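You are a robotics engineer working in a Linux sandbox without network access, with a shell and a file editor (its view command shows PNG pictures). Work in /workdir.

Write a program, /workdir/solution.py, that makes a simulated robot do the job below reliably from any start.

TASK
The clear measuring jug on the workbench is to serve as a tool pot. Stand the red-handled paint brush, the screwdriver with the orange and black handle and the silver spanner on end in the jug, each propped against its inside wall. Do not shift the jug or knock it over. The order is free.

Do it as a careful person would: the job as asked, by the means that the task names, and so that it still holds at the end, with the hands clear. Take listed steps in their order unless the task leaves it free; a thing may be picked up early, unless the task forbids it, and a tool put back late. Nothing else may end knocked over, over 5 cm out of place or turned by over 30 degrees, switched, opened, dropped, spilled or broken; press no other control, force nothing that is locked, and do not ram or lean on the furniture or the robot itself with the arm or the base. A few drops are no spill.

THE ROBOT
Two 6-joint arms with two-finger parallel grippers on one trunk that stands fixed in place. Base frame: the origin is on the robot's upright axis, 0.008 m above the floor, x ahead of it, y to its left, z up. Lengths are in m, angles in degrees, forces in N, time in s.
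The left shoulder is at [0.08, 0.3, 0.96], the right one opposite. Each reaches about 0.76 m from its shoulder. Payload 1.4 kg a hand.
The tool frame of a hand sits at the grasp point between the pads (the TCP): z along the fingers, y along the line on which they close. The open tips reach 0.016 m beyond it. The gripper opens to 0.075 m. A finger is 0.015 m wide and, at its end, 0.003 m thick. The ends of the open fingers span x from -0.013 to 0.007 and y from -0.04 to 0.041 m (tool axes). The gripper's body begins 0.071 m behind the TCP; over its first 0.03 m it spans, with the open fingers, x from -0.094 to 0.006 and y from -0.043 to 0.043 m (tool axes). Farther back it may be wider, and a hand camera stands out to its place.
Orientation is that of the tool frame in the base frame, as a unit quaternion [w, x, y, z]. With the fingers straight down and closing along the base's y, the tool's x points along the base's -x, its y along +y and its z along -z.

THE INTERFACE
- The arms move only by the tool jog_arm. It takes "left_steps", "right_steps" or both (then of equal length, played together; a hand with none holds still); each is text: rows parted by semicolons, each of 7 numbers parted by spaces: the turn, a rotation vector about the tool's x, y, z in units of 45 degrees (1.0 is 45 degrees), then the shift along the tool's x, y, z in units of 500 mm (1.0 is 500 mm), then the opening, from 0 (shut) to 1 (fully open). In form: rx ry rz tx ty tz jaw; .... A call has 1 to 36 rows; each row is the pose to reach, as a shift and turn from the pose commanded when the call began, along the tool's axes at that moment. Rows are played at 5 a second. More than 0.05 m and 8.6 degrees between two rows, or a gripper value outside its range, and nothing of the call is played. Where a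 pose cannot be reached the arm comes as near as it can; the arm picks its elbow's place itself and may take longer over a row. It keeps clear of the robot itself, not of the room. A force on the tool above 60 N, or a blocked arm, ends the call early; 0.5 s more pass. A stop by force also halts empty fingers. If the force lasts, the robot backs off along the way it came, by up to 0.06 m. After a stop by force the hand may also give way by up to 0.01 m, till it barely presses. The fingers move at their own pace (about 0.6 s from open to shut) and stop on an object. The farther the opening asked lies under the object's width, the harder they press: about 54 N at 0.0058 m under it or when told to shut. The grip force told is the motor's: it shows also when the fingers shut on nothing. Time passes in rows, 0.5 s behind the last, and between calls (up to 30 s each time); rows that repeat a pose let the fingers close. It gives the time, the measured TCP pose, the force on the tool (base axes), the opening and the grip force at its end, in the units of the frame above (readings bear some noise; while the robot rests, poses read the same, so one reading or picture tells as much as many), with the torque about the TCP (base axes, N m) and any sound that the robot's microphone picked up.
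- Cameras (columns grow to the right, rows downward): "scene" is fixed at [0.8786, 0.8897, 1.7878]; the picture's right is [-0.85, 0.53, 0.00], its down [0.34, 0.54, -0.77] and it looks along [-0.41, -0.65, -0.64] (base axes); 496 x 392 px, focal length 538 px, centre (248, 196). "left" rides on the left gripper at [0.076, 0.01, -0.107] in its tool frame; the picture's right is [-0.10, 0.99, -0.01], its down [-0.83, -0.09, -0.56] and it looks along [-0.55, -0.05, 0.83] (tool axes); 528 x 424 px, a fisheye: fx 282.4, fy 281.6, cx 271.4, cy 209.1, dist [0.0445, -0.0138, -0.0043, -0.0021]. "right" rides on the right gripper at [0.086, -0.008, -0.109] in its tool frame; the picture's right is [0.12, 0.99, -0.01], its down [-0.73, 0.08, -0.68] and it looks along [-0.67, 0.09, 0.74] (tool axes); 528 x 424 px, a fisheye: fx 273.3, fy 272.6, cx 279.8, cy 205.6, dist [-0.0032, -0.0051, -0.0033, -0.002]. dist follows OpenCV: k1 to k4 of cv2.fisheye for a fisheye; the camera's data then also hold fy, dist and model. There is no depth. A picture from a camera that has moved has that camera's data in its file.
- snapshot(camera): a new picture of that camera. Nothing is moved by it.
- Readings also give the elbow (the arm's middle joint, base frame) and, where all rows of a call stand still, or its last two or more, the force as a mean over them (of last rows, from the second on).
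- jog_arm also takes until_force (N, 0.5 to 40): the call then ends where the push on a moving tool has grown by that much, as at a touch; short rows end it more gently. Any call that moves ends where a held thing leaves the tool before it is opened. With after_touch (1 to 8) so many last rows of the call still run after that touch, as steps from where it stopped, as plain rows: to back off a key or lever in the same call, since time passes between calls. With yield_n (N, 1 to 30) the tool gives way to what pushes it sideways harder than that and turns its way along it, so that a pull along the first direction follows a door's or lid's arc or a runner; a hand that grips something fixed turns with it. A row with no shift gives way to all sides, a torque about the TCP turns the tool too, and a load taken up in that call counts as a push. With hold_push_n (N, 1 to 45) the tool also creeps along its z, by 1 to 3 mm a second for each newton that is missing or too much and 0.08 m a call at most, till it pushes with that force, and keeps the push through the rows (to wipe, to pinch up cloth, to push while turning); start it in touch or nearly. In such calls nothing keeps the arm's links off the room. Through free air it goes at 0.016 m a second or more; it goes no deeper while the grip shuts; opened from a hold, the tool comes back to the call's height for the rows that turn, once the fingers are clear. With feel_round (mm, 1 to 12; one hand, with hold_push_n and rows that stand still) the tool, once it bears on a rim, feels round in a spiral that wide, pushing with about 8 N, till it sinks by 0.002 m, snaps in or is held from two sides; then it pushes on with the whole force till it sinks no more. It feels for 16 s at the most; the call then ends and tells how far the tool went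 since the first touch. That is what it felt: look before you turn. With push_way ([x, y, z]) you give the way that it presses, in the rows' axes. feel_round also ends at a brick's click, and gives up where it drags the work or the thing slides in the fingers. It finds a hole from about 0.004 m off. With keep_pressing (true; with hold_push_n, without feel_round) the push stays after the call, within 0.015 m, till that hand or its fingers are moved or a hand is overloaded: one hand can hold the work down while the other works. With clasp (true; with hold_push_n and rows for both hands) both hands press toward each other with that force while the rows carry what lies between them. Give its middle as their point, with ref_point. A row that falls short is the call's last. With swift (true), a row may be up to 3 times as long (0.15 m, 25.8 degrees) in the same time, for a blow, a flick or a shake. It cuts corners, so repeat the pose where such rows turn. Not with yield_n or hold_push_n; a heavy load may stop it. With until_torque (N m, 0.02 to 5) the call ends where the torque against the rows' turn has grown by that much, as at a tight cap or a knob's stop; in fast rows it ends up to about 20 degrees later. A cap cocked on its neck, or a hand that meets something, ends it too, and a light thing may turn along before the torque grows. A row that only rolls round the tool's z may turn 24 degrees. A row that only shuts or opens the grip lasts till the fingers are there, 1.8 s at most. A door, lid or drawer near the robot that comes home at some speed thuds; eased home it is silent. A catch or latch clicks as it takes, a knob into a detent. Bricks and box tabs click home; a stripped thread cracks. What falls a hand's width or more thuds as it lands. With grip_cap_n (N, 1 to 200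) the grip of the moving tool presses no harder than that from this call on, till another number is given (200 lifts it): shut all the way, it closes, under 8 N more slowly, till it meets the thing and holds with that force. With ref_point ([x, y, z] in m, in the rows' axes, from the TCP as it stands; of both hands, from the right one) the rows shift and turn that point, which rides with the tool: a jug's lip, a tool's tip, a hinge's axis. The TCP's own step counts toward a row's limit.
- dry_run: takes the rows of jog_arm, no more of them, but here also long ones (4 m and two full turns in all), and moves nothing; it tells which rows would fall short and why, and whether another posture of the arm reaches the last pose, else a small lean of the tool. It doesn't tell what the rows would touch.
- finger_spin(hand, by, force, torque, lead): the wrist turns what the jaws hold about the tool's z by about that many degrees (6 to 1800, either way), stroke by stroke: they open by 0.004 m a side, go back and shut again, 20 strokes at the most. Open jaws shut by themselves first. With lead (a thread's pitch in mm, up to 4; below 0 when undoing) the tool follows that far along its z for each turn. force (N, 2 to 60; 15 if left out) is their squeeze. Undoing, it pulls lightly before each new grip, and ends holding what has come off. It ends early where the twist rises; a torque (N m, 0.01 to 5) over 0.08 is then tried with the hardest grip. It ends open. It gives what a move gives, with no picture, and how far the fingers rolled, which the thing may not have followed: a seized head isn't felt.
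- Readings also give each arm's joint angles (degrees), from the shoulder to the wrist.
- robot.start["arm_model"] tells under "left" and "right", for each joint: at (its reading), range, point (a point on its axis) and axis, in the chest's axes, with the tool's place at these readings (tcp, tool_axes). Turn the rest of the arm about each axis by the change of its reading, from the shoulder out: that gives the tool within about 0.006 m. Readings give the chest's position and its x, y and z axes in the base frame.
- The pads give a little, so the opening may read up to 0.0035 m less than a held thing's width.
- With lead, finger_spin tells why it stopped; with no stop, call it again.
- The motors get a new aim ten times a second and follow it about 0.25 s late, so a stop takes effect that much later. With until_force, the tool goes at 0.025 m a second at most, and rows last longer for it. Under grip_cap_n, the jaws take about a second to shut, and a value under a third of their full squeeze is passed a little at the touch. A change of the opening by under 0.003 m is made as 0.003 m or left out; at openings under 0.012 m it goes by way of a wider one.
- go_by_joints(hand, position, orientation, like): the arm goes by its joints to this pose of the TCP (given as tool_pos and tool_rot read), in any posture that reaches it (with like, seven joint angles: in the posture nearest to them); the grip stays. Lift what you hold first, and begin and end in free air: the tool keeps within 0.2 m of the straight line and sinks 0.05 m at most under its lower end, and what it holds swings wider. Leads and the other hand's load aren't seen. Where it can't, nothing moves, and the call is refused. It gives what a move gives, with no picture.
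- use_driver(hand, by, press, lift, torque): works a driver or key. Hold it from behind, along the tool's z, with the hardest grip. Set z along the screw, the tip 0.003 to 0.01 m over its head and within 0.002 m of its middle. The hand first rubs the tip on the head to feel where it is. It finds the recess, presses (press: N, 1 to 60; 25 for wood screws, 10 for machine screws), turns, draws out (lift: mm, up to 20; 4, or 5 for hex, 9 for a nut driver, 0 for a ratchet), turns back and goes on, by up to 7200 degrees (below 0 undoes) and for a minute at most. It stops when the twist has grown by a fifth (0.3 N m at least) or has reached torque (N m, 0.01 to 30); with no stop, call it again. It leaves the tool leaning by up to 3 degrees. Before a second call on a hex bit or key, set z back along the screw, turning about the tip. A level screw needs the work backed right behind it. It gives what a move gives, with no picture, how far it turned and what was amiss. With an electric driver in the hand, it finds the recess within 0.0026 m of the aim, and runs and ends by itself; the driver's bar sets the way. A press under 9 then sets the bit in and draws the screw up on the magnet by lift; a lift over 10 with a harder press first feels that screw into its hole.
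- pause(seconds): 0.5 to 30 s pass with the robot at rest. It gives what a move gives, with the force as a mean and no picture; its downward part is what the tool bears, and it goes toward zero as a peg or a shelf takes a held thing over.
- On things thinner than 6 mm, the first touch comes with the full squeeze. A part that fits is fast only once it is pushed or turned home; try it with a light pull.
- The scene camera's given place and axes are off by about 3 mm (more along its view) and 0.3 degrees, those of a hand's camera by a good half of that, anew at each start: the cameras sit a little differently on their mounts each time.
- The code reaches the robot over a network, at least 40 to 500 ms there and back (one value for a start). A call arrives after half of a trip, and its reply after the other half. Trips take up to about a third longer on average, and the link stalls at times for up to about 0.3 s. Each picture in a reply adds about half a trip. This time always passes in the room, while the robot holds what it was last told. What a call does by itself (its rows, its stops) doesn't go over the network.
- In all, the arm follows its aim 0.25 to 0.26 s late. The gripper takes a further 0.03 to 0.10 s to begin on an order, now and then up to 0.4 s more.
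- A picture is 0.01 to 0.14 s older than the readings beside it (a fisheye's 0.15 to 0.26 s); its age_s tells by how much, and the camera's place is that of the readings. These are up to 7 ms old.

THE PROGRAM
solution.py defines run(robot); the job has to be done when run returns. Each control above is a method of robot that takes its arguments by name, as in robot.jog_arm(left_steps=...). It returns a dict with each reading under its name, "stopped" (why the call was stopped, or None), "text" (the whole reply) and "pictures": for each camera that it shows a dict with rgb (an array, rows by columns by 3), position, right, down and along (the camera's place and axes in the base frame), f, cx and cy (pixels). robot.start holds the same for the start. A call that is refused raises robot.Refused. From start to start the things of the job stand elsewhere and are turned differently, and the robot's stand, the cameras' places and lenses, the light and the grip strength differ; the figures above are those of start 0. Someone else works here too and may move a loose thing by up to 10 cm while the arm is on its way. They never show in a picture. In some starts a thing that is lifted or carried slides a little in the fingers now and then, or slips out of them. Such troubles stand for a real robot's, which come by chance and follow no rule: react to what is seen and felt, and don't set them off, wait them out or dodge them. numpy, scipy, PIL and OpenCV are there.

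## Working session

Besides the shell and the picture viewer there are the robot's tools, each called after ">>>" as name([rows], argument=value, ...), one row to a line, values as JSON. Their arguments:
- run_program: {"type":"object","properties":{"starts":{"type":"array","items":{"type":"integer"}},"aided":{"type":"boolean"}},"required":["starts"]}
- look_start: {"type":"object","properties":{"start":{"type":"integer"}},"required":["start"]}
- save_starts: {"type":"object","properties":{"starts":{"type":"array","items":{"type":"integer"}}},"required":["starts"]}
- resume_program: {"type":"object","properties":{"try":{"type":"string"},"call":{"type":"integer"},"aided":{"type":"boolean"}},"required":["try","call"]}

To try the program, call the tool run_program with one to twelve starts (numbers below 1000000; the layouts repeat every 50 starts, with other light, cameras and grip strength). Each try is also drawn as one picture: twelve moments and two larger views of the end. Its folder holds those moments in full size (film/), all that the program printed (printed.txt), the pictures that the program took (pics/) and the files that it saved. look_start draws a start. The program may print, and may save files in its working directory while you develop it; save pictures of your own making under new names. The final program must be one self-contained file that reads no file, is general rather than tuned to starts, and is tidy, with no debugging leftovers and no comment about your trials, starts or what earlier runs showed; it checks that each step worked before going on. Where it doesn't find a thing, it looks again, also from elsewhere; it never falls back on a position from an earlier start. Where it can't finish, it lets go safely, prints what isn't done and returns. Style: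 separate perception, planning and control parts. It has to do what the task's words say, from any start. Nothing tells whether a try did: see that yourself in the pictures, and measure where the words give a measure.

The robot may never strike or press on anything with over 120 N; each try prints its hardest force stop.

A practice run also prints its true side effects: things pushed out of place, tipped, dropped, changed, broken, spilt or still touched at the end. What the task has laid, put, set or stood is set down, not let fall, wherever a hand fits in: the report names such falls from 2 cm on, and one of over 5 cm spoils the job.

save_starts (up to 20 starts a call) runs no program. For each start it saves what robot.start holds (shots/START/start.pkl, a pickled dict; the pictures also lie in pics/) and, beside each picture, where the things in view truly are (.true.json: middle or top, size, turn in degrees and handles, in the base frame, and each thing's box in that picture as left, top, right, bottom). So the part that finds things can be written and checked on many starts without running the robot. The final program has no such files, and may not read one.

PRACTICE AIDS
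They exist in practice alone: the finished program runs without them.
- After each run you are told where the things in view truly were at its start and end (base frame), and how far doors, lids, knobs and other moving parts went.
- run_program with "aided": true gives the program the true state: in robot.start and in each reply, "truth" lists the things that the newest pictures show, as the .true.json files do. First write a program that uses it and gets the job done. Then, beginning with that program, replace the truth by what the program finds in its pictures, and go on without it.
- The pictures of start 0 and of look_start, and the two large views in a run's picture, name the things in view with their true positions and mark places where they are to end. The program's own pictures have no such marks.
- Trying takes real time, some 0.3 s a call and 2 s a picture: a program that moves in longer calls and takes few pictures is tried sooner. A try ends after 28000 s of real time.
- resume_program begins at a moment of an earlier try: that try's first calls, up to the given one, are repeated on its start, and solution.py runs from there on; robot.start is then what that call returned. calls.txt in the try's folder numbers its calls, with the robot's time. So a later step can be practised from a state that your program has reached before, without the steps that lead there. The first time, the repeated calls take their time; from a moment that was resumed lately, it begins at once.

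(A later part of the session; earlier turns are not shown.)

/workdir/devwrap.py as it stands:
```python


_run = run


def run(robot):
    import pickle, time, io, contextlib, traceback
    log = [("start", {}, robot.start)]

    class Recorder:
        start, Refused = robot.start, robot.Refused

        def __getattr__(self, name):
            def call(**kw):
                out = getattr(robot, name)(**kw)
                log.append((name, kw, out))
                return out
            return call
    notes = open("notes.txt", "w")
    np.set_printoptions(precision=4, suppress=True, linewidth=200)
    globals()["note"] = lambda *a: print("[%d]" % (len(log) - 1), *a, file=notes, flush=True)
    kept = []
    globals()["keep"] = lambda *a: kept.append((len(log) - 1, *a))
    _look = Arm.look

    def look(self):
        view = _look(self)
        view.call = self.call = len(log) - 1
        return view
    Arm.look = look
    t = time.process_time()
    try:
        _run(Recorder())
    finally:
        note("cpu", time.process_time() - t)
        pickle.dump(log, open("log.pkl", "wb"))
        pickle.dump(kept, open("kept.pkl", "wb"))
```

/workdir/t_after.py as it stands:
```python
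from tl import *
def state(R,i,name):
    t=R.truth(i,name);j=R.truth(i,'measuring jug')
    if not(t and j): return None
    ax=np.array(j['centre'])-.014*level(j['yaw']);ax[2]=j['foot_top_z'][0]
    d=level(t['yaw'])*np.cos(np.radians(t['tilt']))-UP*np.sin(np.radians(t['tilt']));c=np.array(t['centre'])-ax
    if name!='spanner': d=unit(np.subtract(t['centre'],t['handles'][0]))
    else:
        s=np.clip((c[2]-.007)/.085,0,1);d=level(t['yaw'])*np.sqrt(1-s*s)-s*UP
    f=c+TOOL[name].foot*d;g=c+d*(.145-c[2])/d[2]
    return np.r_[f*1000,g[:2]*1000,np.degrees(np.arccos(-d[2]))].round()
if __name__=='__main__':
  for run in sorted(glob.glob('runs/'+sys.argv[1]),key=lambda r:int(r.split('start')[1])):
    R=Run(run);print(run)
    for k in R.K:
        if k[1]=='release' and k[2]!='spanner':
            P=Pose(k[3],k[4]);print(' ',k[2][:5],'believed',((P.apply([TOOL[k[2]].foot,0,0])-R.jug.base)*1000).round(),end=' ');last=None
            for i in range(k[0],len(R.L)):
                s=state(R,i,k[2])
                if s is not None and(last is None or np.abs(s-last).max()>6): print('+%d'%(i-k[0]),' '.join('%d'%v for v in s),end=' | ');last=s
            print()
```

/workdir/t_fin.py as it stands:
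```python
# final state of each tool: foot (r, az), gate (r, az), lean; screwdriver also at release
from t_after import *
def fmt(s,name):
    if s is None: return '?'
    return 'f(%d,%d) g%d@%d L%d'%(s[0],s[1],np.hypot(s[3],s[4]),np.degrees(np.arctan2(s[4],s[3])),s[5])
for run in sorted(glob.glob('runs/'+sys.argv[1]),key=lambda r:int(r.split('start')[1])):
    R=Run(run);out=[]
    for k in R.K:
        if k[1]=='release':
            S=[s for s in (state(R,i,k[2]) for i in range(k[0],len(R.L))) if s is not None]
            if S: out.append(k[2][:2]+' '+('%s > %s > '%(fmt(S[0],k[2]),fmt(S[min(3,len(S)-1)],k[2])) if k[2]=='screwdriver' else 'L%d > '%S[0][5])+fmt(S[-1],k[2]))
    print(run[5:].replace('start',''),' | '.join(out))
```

```bash
cd /workdir && ls && cat build.sh && python t_fin.py '023*' 2>&1 | tail -40
```

```text
__pycache__
ba.py
ba2.py
build.sh
dev.py
devwrap.py
dump.py
ed.py
ends.py
explore1.py
explore2.py
explore3.py
explore4.py
first.pkl
meas.py
meas2.py
mkresume.sh
mont.py
notes.py
off.py
parts
parts_v1
parts_v2
parts_v3
parts_v4
parts_v5
parts_v6
pics
rect.py
resume.py
runs
shots
show.py
solution.py
start0
t_F.py
t_after.py
t_aim.py
t_alpha.py
t_cal.py
t_clear.py
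t_col.py
t_cross.py
t_dist.py
t_edge.py
t_edge2.py
t_elbow.py
t_fin.py
t_find.py
t_held.py
t_herr.py
t_ins.py
t_jug.py
t_jug2.py
t_jug3.py
t_last.py
t_lay.py
t_map.py
t_mem.py
t_model.py
t_model2.py
t_model3.py
t_neg.py
t_pl.py
t_plan.py
t_pnp.py
t_prior.py
t_prof.py
t_prop.py
t_rake.py
t_rk.py
t_rk2.py
t_sight.py
t_sp.py
t_spv.py
t_st.py
t_st2.py
t_stand.py
t_touch.py
t_touch2.py
t_tr.py
t_w.py
tl.py
#!/bin/bash
# build.sh [final | main.py]
cd /workdir
if [ "$1" = final ]; then cat parts/*.py | python -c "
import sys,re
sys.stdout.write(''.join(l for l in sys.stdin if not re.match(r'\s*(note|keep)\(',l)))" > solution.py
else cat parts/*.py $1 devwrap.py > solution.py; fi
python -m py_compile solution.py && wc -l solution.py
023_151 sc f(-5,-2) g33@10 L16 > f(-14,2) g45@12 L23 > f(-14,0) g44@10 L23 | pa L11 > f(0,-2) g49@-104 L19 | sp L12 > f(-11,22) g53@129 L12
023_154 sc f(-5,-9) g31@7 L15 > f(-53,-12) g39@27 L35 > f(-55,-9) g40@26 L35 | pa L10 > f(5,1) g50@-94 L20 | sp L15 > f(-7,16) g55@117 L15
023_156 sc f(-2,1) g37@14 L16 > f(-1,2) g38@13 L16 > f(-38,19) g35@-26 L29 | pa L12 > f(7,17) g49@-106 L26 | sp L15 > f(-22,-6) g56@167 L15
023_162 sc f(-9,-6) g32@12 L17 > f(-10,-4) g38@13 L19 > f(-10,-4) g38@13 L19 | pa L11 > f(-4,-13) g49@-107 L14 | sp L12 > f(-16,20) g62@114 L15
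023_166 sc f(-9,-8) g32@5 L17 > f(-13,0) g40@15 L21 > f(-13,0) g40@15 L21 | pa L11 > f(2,-16) g51@-102 L14 | sp L15 > f(-11,13) g54@117 L15
023_170 sc f(-8,-5) g31@9 L16 > f(-56,-10) g39@19 L36 > f(-56,-10) g39@19 L36 | pa L10 > f(-2,-20) g49@-98 L12 | sp L12 > f(-13,13) g55@125 L15
023_172 sc f(-5,7) g35@22 L16 > f(-55,6) g38@25 L34 > f(-54,3) g39@27 L34 | pa L13 > f(8,11) g48@-94 L23 | sp L9 > f(-16,19) g54@135 L12
023_173 sc f(-3,-1) g35@9 L16 > f(-54,-6) g39@22 L35 > f(-55,-6) g40@21 L35 | pa L9 > f(0,-17) g50@-102 L13 | sp L15 > f(-15,14) g56@120 L15
```

```bash
cd /workdir && wc -l parts/*.py && cat parts/80_job.py
```

```text
  165 parts/10_geometry.py
  151 parts/20_models.py
  250 parts/30_view.py
  243 parts/40_find.py
   73 parts/50_jug.py
  320 parts/60_plan.py
  107 parts/70_control.py
  390 parts/80_job.py
 1699 total


# =============================================================================
# Control: the job
# =============================================================================

class Job:
    # Stances for looking round: inward swivel, reach, height over the shoulder, tilt, roll and extra inward turn.
    HOME = (0, 0.28, 0.10, 16, 0, 0)
    BENCH_STANCES = [(12, 0.40, 0.13, 28, -85, 0), (0, 0.46, 0.10, 30, 0, 0), (-8, 0.37, 0.11, 20, 80, 0),
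                     (8, 0.50, 0.15, 42, 100, 0), (12, 0.42, 0.14, 55, 15, 35)]
    MIDDLE_STANCES = [(20, 0.52, 0.24, 100, 0, 25), (35, 0.50, 0.24, 95, 0, -25), (33, 0.48, 0.20, 62, 0, -33),
                      (40, 0.38, 0.14, 33, 0, -40), (25, 0.36, 0.12, 22, 0, 0)]
    # The least scores at which a fit to the pictures is believed.
    JUG_SCORE, LYING_SCORE, CLOSE_SCORE, HELD_SCORE, STANDING_SCORE = 0.3, 0.38, 0.28, 0.2, 0.25
    RELEASED_SCORE = 0.16  # for a tool that has been let go inside the jug
    SHUT = 0.003
    TRIES = 9

    def __init__(self, robot):
        self.arms = [Arm(robot, side) for side in ("left", "right")]
        self.scene = None
        self.planners, self.loads = {}, {}
        self.last_beds = {}  # where the tools lay that have left their places on the bench
        self.found_in = {}  # the views in which such tools were found again
        self.done = set()

    def other(self, arm):
        return self.arms[arm is self.arms[0]]

    def by_nearness(self, place):
        return sorted(self.arms, key=lambda arm: np.linalg.norm(place - self.planners[arm].pivot))

    # ---- moving about

    @staticmethod
    def stance(arm, swivel, reach, height, tilt, roll, inward):
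        pivot, shoulder = arm.kinematics.points[:2]
        side = np.sign(pivot[1])
        place = [*pivot[:2], shoulder[2] + height] + reach * level(-side * swivel)
        return Pose(place, hand_axes(-side * (swivel + inward), tilt, side * roll))

    def travel(self, arm, goal):
        if np.all(arm.pose.gap(goal) < (0.015, 2.5)) and abs(arm.jaw - arm.opening) < 0.005:
            return
        other, load = self.other(arm), self.loads.get(arm)
        balls = self.planners[other].body(other.kinematics.inverse(other.pose), other.opening)
        room, route = self.planners[arm].plan_route(arm.pose, goal, max(arm.jaw, arm.opening), load, balls)
        if room < 0.002:
            raise Setback("there is no clear way for the arm")
        arm.follow(route, arm.STEADY if load else arm.BRISK)

    def lift(self, arm):
        arm.follow([self.planners[arm].above(arm.pose, height) for height in (0.025, Planner.HOVER)], arm.GENTLE)

    def look_from(self, arm, pose):
        arm.jaw = self.SHUT
        self.travel(arm, pose)
        return arm.look()

    def step_aside(self, arm):
        """Take the arm to where it is out of the way and sees the jug."""
        arm.jaw = self.SHUT
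        self.travel(arm, self.planners[arm].plan_watch())

    def watch(self, arm):
        self.step_aside(arm)
        return arm.look()

    # ---- finding things

    def survey(self):
        for arm in self.arms:
            arm.follow([arm.pose.shifted(max(arm.kinematics.points[1, 2] + 0.01 - arm.pose.p[2], 0.0) * UP)], arm.BRISK)
            arm.jaw = self.SHUT
            arm.swing(self.stance(arm, *self.HOME))
        views = []
        for change in (np.zeros(6), (3, -0.02, 0.02, 8, -15, -8)):
            for arm in self.arms:
                for stance in (*self.BENCH_STANCES, *self.MIDDLE_STANCES, self.HOME):
                    arm.swing(self.stance(arm, *np.add(stance, change)))
                    views.append(arm.look())
            self.scene = self.read_scene(views)
            if self.scene:
                self.planners = {arm: Planner(arm.calibration, self.scene) for arm in self.arms}
                return
        raise Setback("the bench or the jug was not found")

    def read_scene(self, views):
        height = calibrate(views, [arm.calibration for arm in self.arms])
        if height is None:
            return None
        for arm in self.arms:
            own = [view for view in views if view.calibration is arm.calibration]
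            wood = wood_colour(own, height)
            arm.wood += wood
            for view in own:
                view.colour -= wood
        keep("cal", height, [arm.calibration.values for arm in self.arms], [arm.wood for arm in self.arms])
        base, value = find_jug(views, height)
        keep("jug", base)
        if value < self.JUG_SCORE:
            return None
        fits = {tool: find_lying(tool, views, height) for tool in TOOLS}
        lying = {tool: pose for tool, (pose, value) in fits.items() if value > self.LYING_SCORE}

        def known(points):
            return np.min([np.linalg.norm(points - base, axis=-1) - 0.08]
                          + [tool.distance(pose, points) - tool.height - 0.012 for tool, pose in lying.items()], 0)

        return Scene(Bench(views, height, known), Jug(base, find_handle(base, views)), lying)

    def spot(self, tool, views, expected=None):
        """Note where these views show the tool lying; false where they do not."""
        pose, value = find_lying(tool, views, self.scene.bench.height, expected)
        if value < self.LYING_SCORE:
            return False
        self.scene.standing.pop(tool, None)
        self.scene.lying[tool], self.found_in[tool] = pose, views
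        return True

    def inspect(self, tool, views, least=STANDING_SCORE):
        """Note how these views show the tool standing in the jug; false where they do not."""
        pose, value = find_standing(tool, self.scene.jug, views, self.scene.standing.get(tool))
        if value < least:
            return False
        self.scene.standing[tool] = pose
        self.done.add(tool)
        return True

    def look_over(self, place):
        """Two pictures of a part of the bench."""
        arm = self.by_nearness(place)[0]
        planner = self.planners[arm]
        inward = azimuth_of(planner.pivot - place)
        return [self.look_from(arm, planner.plan_view(spot, level(inward + 90.0), inward, 65.0, 0.33))
                for spot in place + [[-0.05], [0.05]] * level(inward)]

    def search(self, tool):
        """Find a tool again: near its last place, else anywhere on the bench or in the jug."""
        bed = self.last_beds.pop(tool, None)
        if bed and self.spot(tool, self.look_over(bed.p), bed):
            return
        views = []
        for arm in self.arms:
            self.step_aside(self.other(arm))
            for swivel in (-25.0, 0.0, 25.0):
                place = self.planners[arm].pivot * [1.0, 1.0, 0.0] + self.scene.bench.height * UP + 0.48 * level(swivel)
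                with suppress(Setback):
                    views += self.look_over(place)
        if views and self.spot(tool, views):
            return
        least = self.RELEASED_SCORE if tool in self.scene.standing else self.STANDING_SCORE
        if not self.inspect(tool, [self.watch(arm) for arm in self.arms], least):
            raise Setback("it was not found")

    def check_jug(self, view):
        """Whether a view shows the jug in its place."""
        jug = self.scene.jug
        base, value = find_jug([view], self.scene.bench.height, jug.base)
        note("jug moved", (1000 * (base - jug.base)).round(1), round(value, 2))
        return value > self.JUG_SCORE and np.linalg.norm(base - jug.base) < 0.014

    def follow_jug(self, arm):
        """See that the jug is in its place, or find it anew from several sides. Gives the arm's last view of it."""
        view = self.watch(arm)
        if self.check_jug(view):
            return view
        planner, old = self.planners[arm], self.scene.jug.base
        views = [view] + [self.look_from(arm, planner.plan_watch(azimuth, 45.0)) for azimuth in (115.0, 150.0)]
        base, value = find_jug(views, self.scene.bench.height, old)
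        if value < self.JUG_SCORE:
            raise Setback("the jug was not found")
        self.scene.jug = Jug(base, find_handle(base, views))
        self.scene.standing = {tool: pose.shifted(base - old) for tool, pose in self.scene.standing.items()}
        return self.watch(arm)

    # ---- on the bench

    def choose(self, tool):
        """The arm and the plan for the next step with a lying tool."""
        best, choice = np.inf, None
        for method, detour, leeway in ((Planner.plan_take, 0.0, 1.0), (Planner.plan_shift, 0.35, 1.0),
                                       (Planner.plan_rake, 0.8, 2.0)):
            for arm in self.by_nearness(self.scene.lying[tool].p):
                if best > detour + 0.05:
                    cost, plan = method(self.planners[arm], tool)
                    note("plan", arm.side, type(plan).__name__, round(cost, 2))
                    if cost < leeway * Planner.WORKABLE and cost + detour < best:
                        best, choice = cost + detour, (arm, plan)
        if not choice:
            raise Setback("no hand can get at it")
        return choice

    def sight(self, arm, tool, least):
        """Refine a lying tool's pose in the picture of the hand over it; false where it has left that place."""
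        known, earlier, view = self.scene.lying[tool], self.found_in.pop(tool, None), arm.look()
        pose, value = sharpen(tool, known, [view], 0.008, 0.005)
        if value < least and earlier:
            pose, value = sharpen(tool, find_propped(tool, known, earlier, view), [view], 0.008, 0.005)
        note("sight", tool.name, round(value, 2), (1000 * known.local(pose.p)[:2]).round(1), pose.gap(known)[1].round(1))
        keep("fit", tool.name, pose.p, pose.R, value, [arm.call])
        if value > least:
            self.scene.lying[tool] = pose
        return value > least

    def approach(self, arm, tool, plan):
        """Bring the open fingers down to the tool, looking at it on the way; false where it has moved."""
        planner, lying = self.planners[arm], self.scene.lying
        arm.jaw = plan.opening
        self.travel(arm, planner.above(lying[tool] @ plan.grip, Planner.HOVER))
        if not self.sight(arm, tool, self.LYING_SCORE):
            return False
        arm.follow([planner.above(lying[tool] @ plan.grip, 2.0 * tool.height + 0.012)], arm.GENTLE)
        if not isinstance(plan, Rake) and not self.sight(arm, tool, self.CLOSE_SCORE):
            return False
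        self.lower(arm, lying[tool] @ plan.grip)
        return isinstance(plan, Rake) or self.sight(arm, tool, self.CLOSE_SCORE)

    def lower(self, arm, goal):
        heights = np.linspace(arm.pose.p[2] - goal.p[2], 0.012, 3)[1:]
        arm.follow([self.planners[arm].above(goal, height) for height in heights], arm.GENTLE)
        arm.touch_down(goal, -0.003 if arm in self.loads else 0.008)
        if arm.pose.p[2] < goal.p[2] - 0.005 and self.scene.bench.inside(goal.p) < 0.05:
            arm.settle(goal.shifted(0.004 * UP))  # the lower finger has gone down past the bench's edge

    def leave(self, arm, tool):
        """Raise the hand from a tool that is no longer where it was last seen."""
        self.last_beds[tool] = self.scene.lying.pop(tool)
        if arm.pose.p[2] < self.scene.bench.height + Planner.HOVER:
            self.lift(arm)

    def check_grip(self, arm):
        if not self.loads[arm].fits(arm.opening):
            raise Setback("it does not sit between the fingers")

    def pick_up(self, arm, tool, plan):
        arm.set_jaw(0.0)
        along = self.scene.lying[tool].local(arm.pose.p)[0] - plan.grip.p[0]
        load = Load(tool, plan.grip.shifted([along, 0.0, 0.0]).inverse())
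        if not load.fits(arm.opening):
            arm.set_jaw(plan.opening)
            self.leave(arm, tool)
            raise Setback("the fingers missed it")
        self.loads[arm] = load
        self.leave(arm, tool)
        self.check_grip(arm)

    def lay_down(self, arm, plan):
        (tool, seat), goal = self.loads[arm], plan.goal @ plan.grip
        droop = max(plan.goal.p[2] - tool.foot_at(goal @ seat)[2], 0.0)
        self.travel(arm, self.planners[arm].above(goal, Planner.HOVER + droop))
        self.lower(arm, goal)
        del self.loads[arm]
        self.scene.lying[tool] = plan.goal
        arm.set_jaw(plan.opening)
        self.lift(arm)

    def rake(self, arm, tool, plan):
        end = arm.command.shifted(plan.pull + 0.003 * UP)
        arm.follow([end, end.shifted(0.006 * UP - 0.012 * unit(plan.pull))], arm.GENTLE)
        self.scene.lying[tool] = self.scene.lying[tool].shifted(plan.pull)
        self.leave(arm, tool)

    def fetch(self, tool):
        """Get the tool into a hand by its head, first bringing it to where that can be done. Gives the arm."""
        for _ in range(8):
            if tool not in self.scene.lying:
                self.search(tool)
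                if tool in self.done:
                    return None
            self.follow_jug(self.by_nearness(self.scene.lying[tool].p)[1])
            arm, plan = self.choose(tool)
            self.step_aside(self.other(arm))
            if not self.approach(arm, tool, plan):
                self.leave(arm, tool)
            elif isinstance(plan, Rake):
                self.rake(arm, tool, plan)
            else:
                self.pick_up(arm, tool, plan)
                if isinstance(plan, Take):
                    return arm
                self.lay_down(arm, plan)
        raise Setback("it could not be taken up")

    # ---- at the jug

    def measure_load(self, arm, backdrop):
        """See how the tool sits in the hand. Gives how far that moves its foot, or None where it does not show."""
        self.check_grip(arm)
        (tool, seat), side_view = self.loads[arm], self.other(arm).look()
        if not self.check_jug(side_view):
            raise Setback("the jug is not in its place")
        found, value = find_held(tool, seat, arm.look(), side_view.keep_changes(backdrop))
        if value < self.HELD_SCORE:
            return None
        self.loads[arm] = Load(tool, found)
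        return np.linalg.norm(tool.foot_at(found) - tool.foot_at(seat))

    def line_up(self, arm, backdrop):
        """Bring the tool's foot over the jug's mouth. Gives the tool's way in."""
        for _ in range(4):
            cost, path = self.planners[arm].plan_stand(self.loads[arm])
            if cost > Planner.WORKABLE:
                raise Setback("there is no way into the jug as it is held")
            self.travel(arm, path[0] @ self.loads[arm].seat.inverse())
            change = self.measure_load(arm, backdrop)
            if change is None:
                raise Setback("it does not show in the hand")
            if change < 0.012:
                break
        return path

    def insert(self, arm, path, backdrop):
        """Lower the tool in stages and lean it over; after a setback, draw it out the way it came."""
        try:
            for stage in (path[:2], path[2:5], path[5:8]):
                hands = stage @ self.loads[arm].seat.inverse()
                arm.follow(hands, arm.GENTLE)
                arm.settle(hands[-1], 0.003)
                self.measure_load(arm, backdrop)
            hands = path[8:] @ self.loads[arm].seat.inverse()
            arm.follow(hands.shifted(0.018 * UP), arm.GENTLE)
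            arm.touch_down(hands[-1], -0.005)
        except Setback:
            hands = path[-2::-1] @ self.loads[arm].seat.inverse()
            arm.follow([hand for hand in hands[:-1] if hand.p[2] > arm.pose.p[2]] + [hands[-1]], arm.GENTLE)
            raise

    def stand(self, arm):
        backdrop = self.follow_jug(self.other(arm))
        self.insert(arm, self.line_up(arm, backdrop), backdrop)
        tool, seat = self.loads.pop(arm)
        self.scene.standing[tool] = arm.pose @ seat
        keep("release", tool.name, (arm.pose @ seat).p, (arm.pose @ seat).R)
        for play in (0.007, 0.013):  # barely open at first, so that the fingers guide the tool to the wall
            arm.set_jaw(arm.opening + play)
        with suppress(Setback):  # a withdrawal that a joint's end cuts short has still freed the fingers
            arm.follow(Planner.withdrawal(arm.pose)[1:], arm.GENTLE)
        views = [self.watch(arm), self.other(arm).look()]
        for each in self.scene.standing:
            self.inspect(each, views)
        if tool not in self.done and not self.inspect(tool, [views[1].keep_changes(backdrop)], self.RELEASED_SCORE):
            raise Setback("it does not show in the jug")

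    # ---- the whole job

    def recover(self, arm):
        """After a setback, get the hand empty and into free air."""
        for _ in range(3):
            if arm in self.loads and arm.opening < self.SHUT:
                del self.loads[arm]
            with suppress(Setback):
                if arm.pose.p[2] < self.scene.bench.height + 0.05:
                    self.lift(arm)
                if arm in self.loads:
                    self.lay_down(arm, self.planners[arm].plan_rest(self.loads[arm]))
                return
        with suppress(Setback):
            lowest = arm.pose.shifted((self.scene.bench.height + 0.02 - arm.pose.p[2]) * UP)
            arm.follow([lowest], arm.GENTLE, until_force=12.0)
        arm.set_jaw(arm.opening + 0.02)
        raise Setback(f"the {arm.side} arm has no clear way")

    def run(self):
        self.survey()
        tries = dict.fromkeys(TOOLS, 0)
        while waiting := [tool for tool in TOOLS if tool not in self.done and tries[tool] < self.TRIES]:
            tool = min(waiting, key=lambda tool: tries[tool] // 3)
            tries[tool] += 1
            try:
                if arm := self.fetch(tool):
                    self.stand(arm)
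            except Setback as setback:
                print(f"{tool.name}: {setback}")
                note("SETBACK", tool.name, setback)
                for arm in self.arms:
                    self.recover(arm)
        for arm in self.arms:
            self.step_aside(arm)


def run(robot):
    job = Job(robot)
    try:
        job.run()
    except Setback as setback:
        print(f"Stopped: {setback}")
    missing = [tool.name for tool in TOOLS if tool not in job.done]
    print(f"Not standing in the jug: {', '.join(missing)}" if missing else "All three tools stand in the jug")
```

```bash
cd /workdir && python tl.py '023_start154' 2>&1 | tail -50
```

```text
== runs/023_start154
69 held screwdriver [ 0.6 -2.1 -0.9 -5.4 -1.7 -0.8 3.8] 0.54 [0.2384]
72 held screwdriver [ 0.7 0.8 -2. -0.3 -1. -0.4 1.3] 0.58 [0.2529]
78 held screwdriver [ 0. 1.3 -1.4 0.2 -1.9 -1.6 -0.1] 0.68 [0.3762]
83 held screwdriver [-0.1 -0. 0.4 0.4 0. -3.5 0.7] 0.7 [0.3798]
87 held screwdriver [ 0.1 0. 0.1 0.1 -0. -3.3 1.3] 0.62 [0.3829]
96 release screwdriver foot over floor -7, centre err [7. 2. 1.]
97 JUG [-4. -1.  0.] tilt 0
123 held paint brush [ 1.5 0.1 -0.1 -1.4 -3.4 -1. -0.4] 0.72 [0.4106]
127 held paint brush [ 0.4 0.3 -0.6 -0.6 -0.4 -0.8 -0.7] 0.77 [0.3957]
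131 held paint brush [ 0. 0.2 -0. -0.2 -0.1 -1.7 -0.4] 0.76 [0.3885]
134 held paint brush [ 0.1 -0.3 0.3 -0.2 0.4 -1.2 1.7] 0.74 [0.3981]
141 release paint brush foot over floor -4, centre err [ 4. -1.  4.]
168 held spanner [ 0.5 0.4 -0.5 -3.4 0.6 0.5 1.8] 0.33 [0.235]
173 held spanner [-4.6 -0.1 5.2 4.1 -0.1 0.5 0.7] 0.35 [0.2293]
177 held spanner [ 1. -0. -0.4 -0.3 -0.3 -1.1 -0.1] 0.38 [0.2223]
181 held spanner [ 2.7 -0.2 -0.1 -1.2 0.4 1.5 -1.4] 0.39 [0.2029]
191 release spanner foot over floor -4, centre err [ 5. -2.  3.]
```

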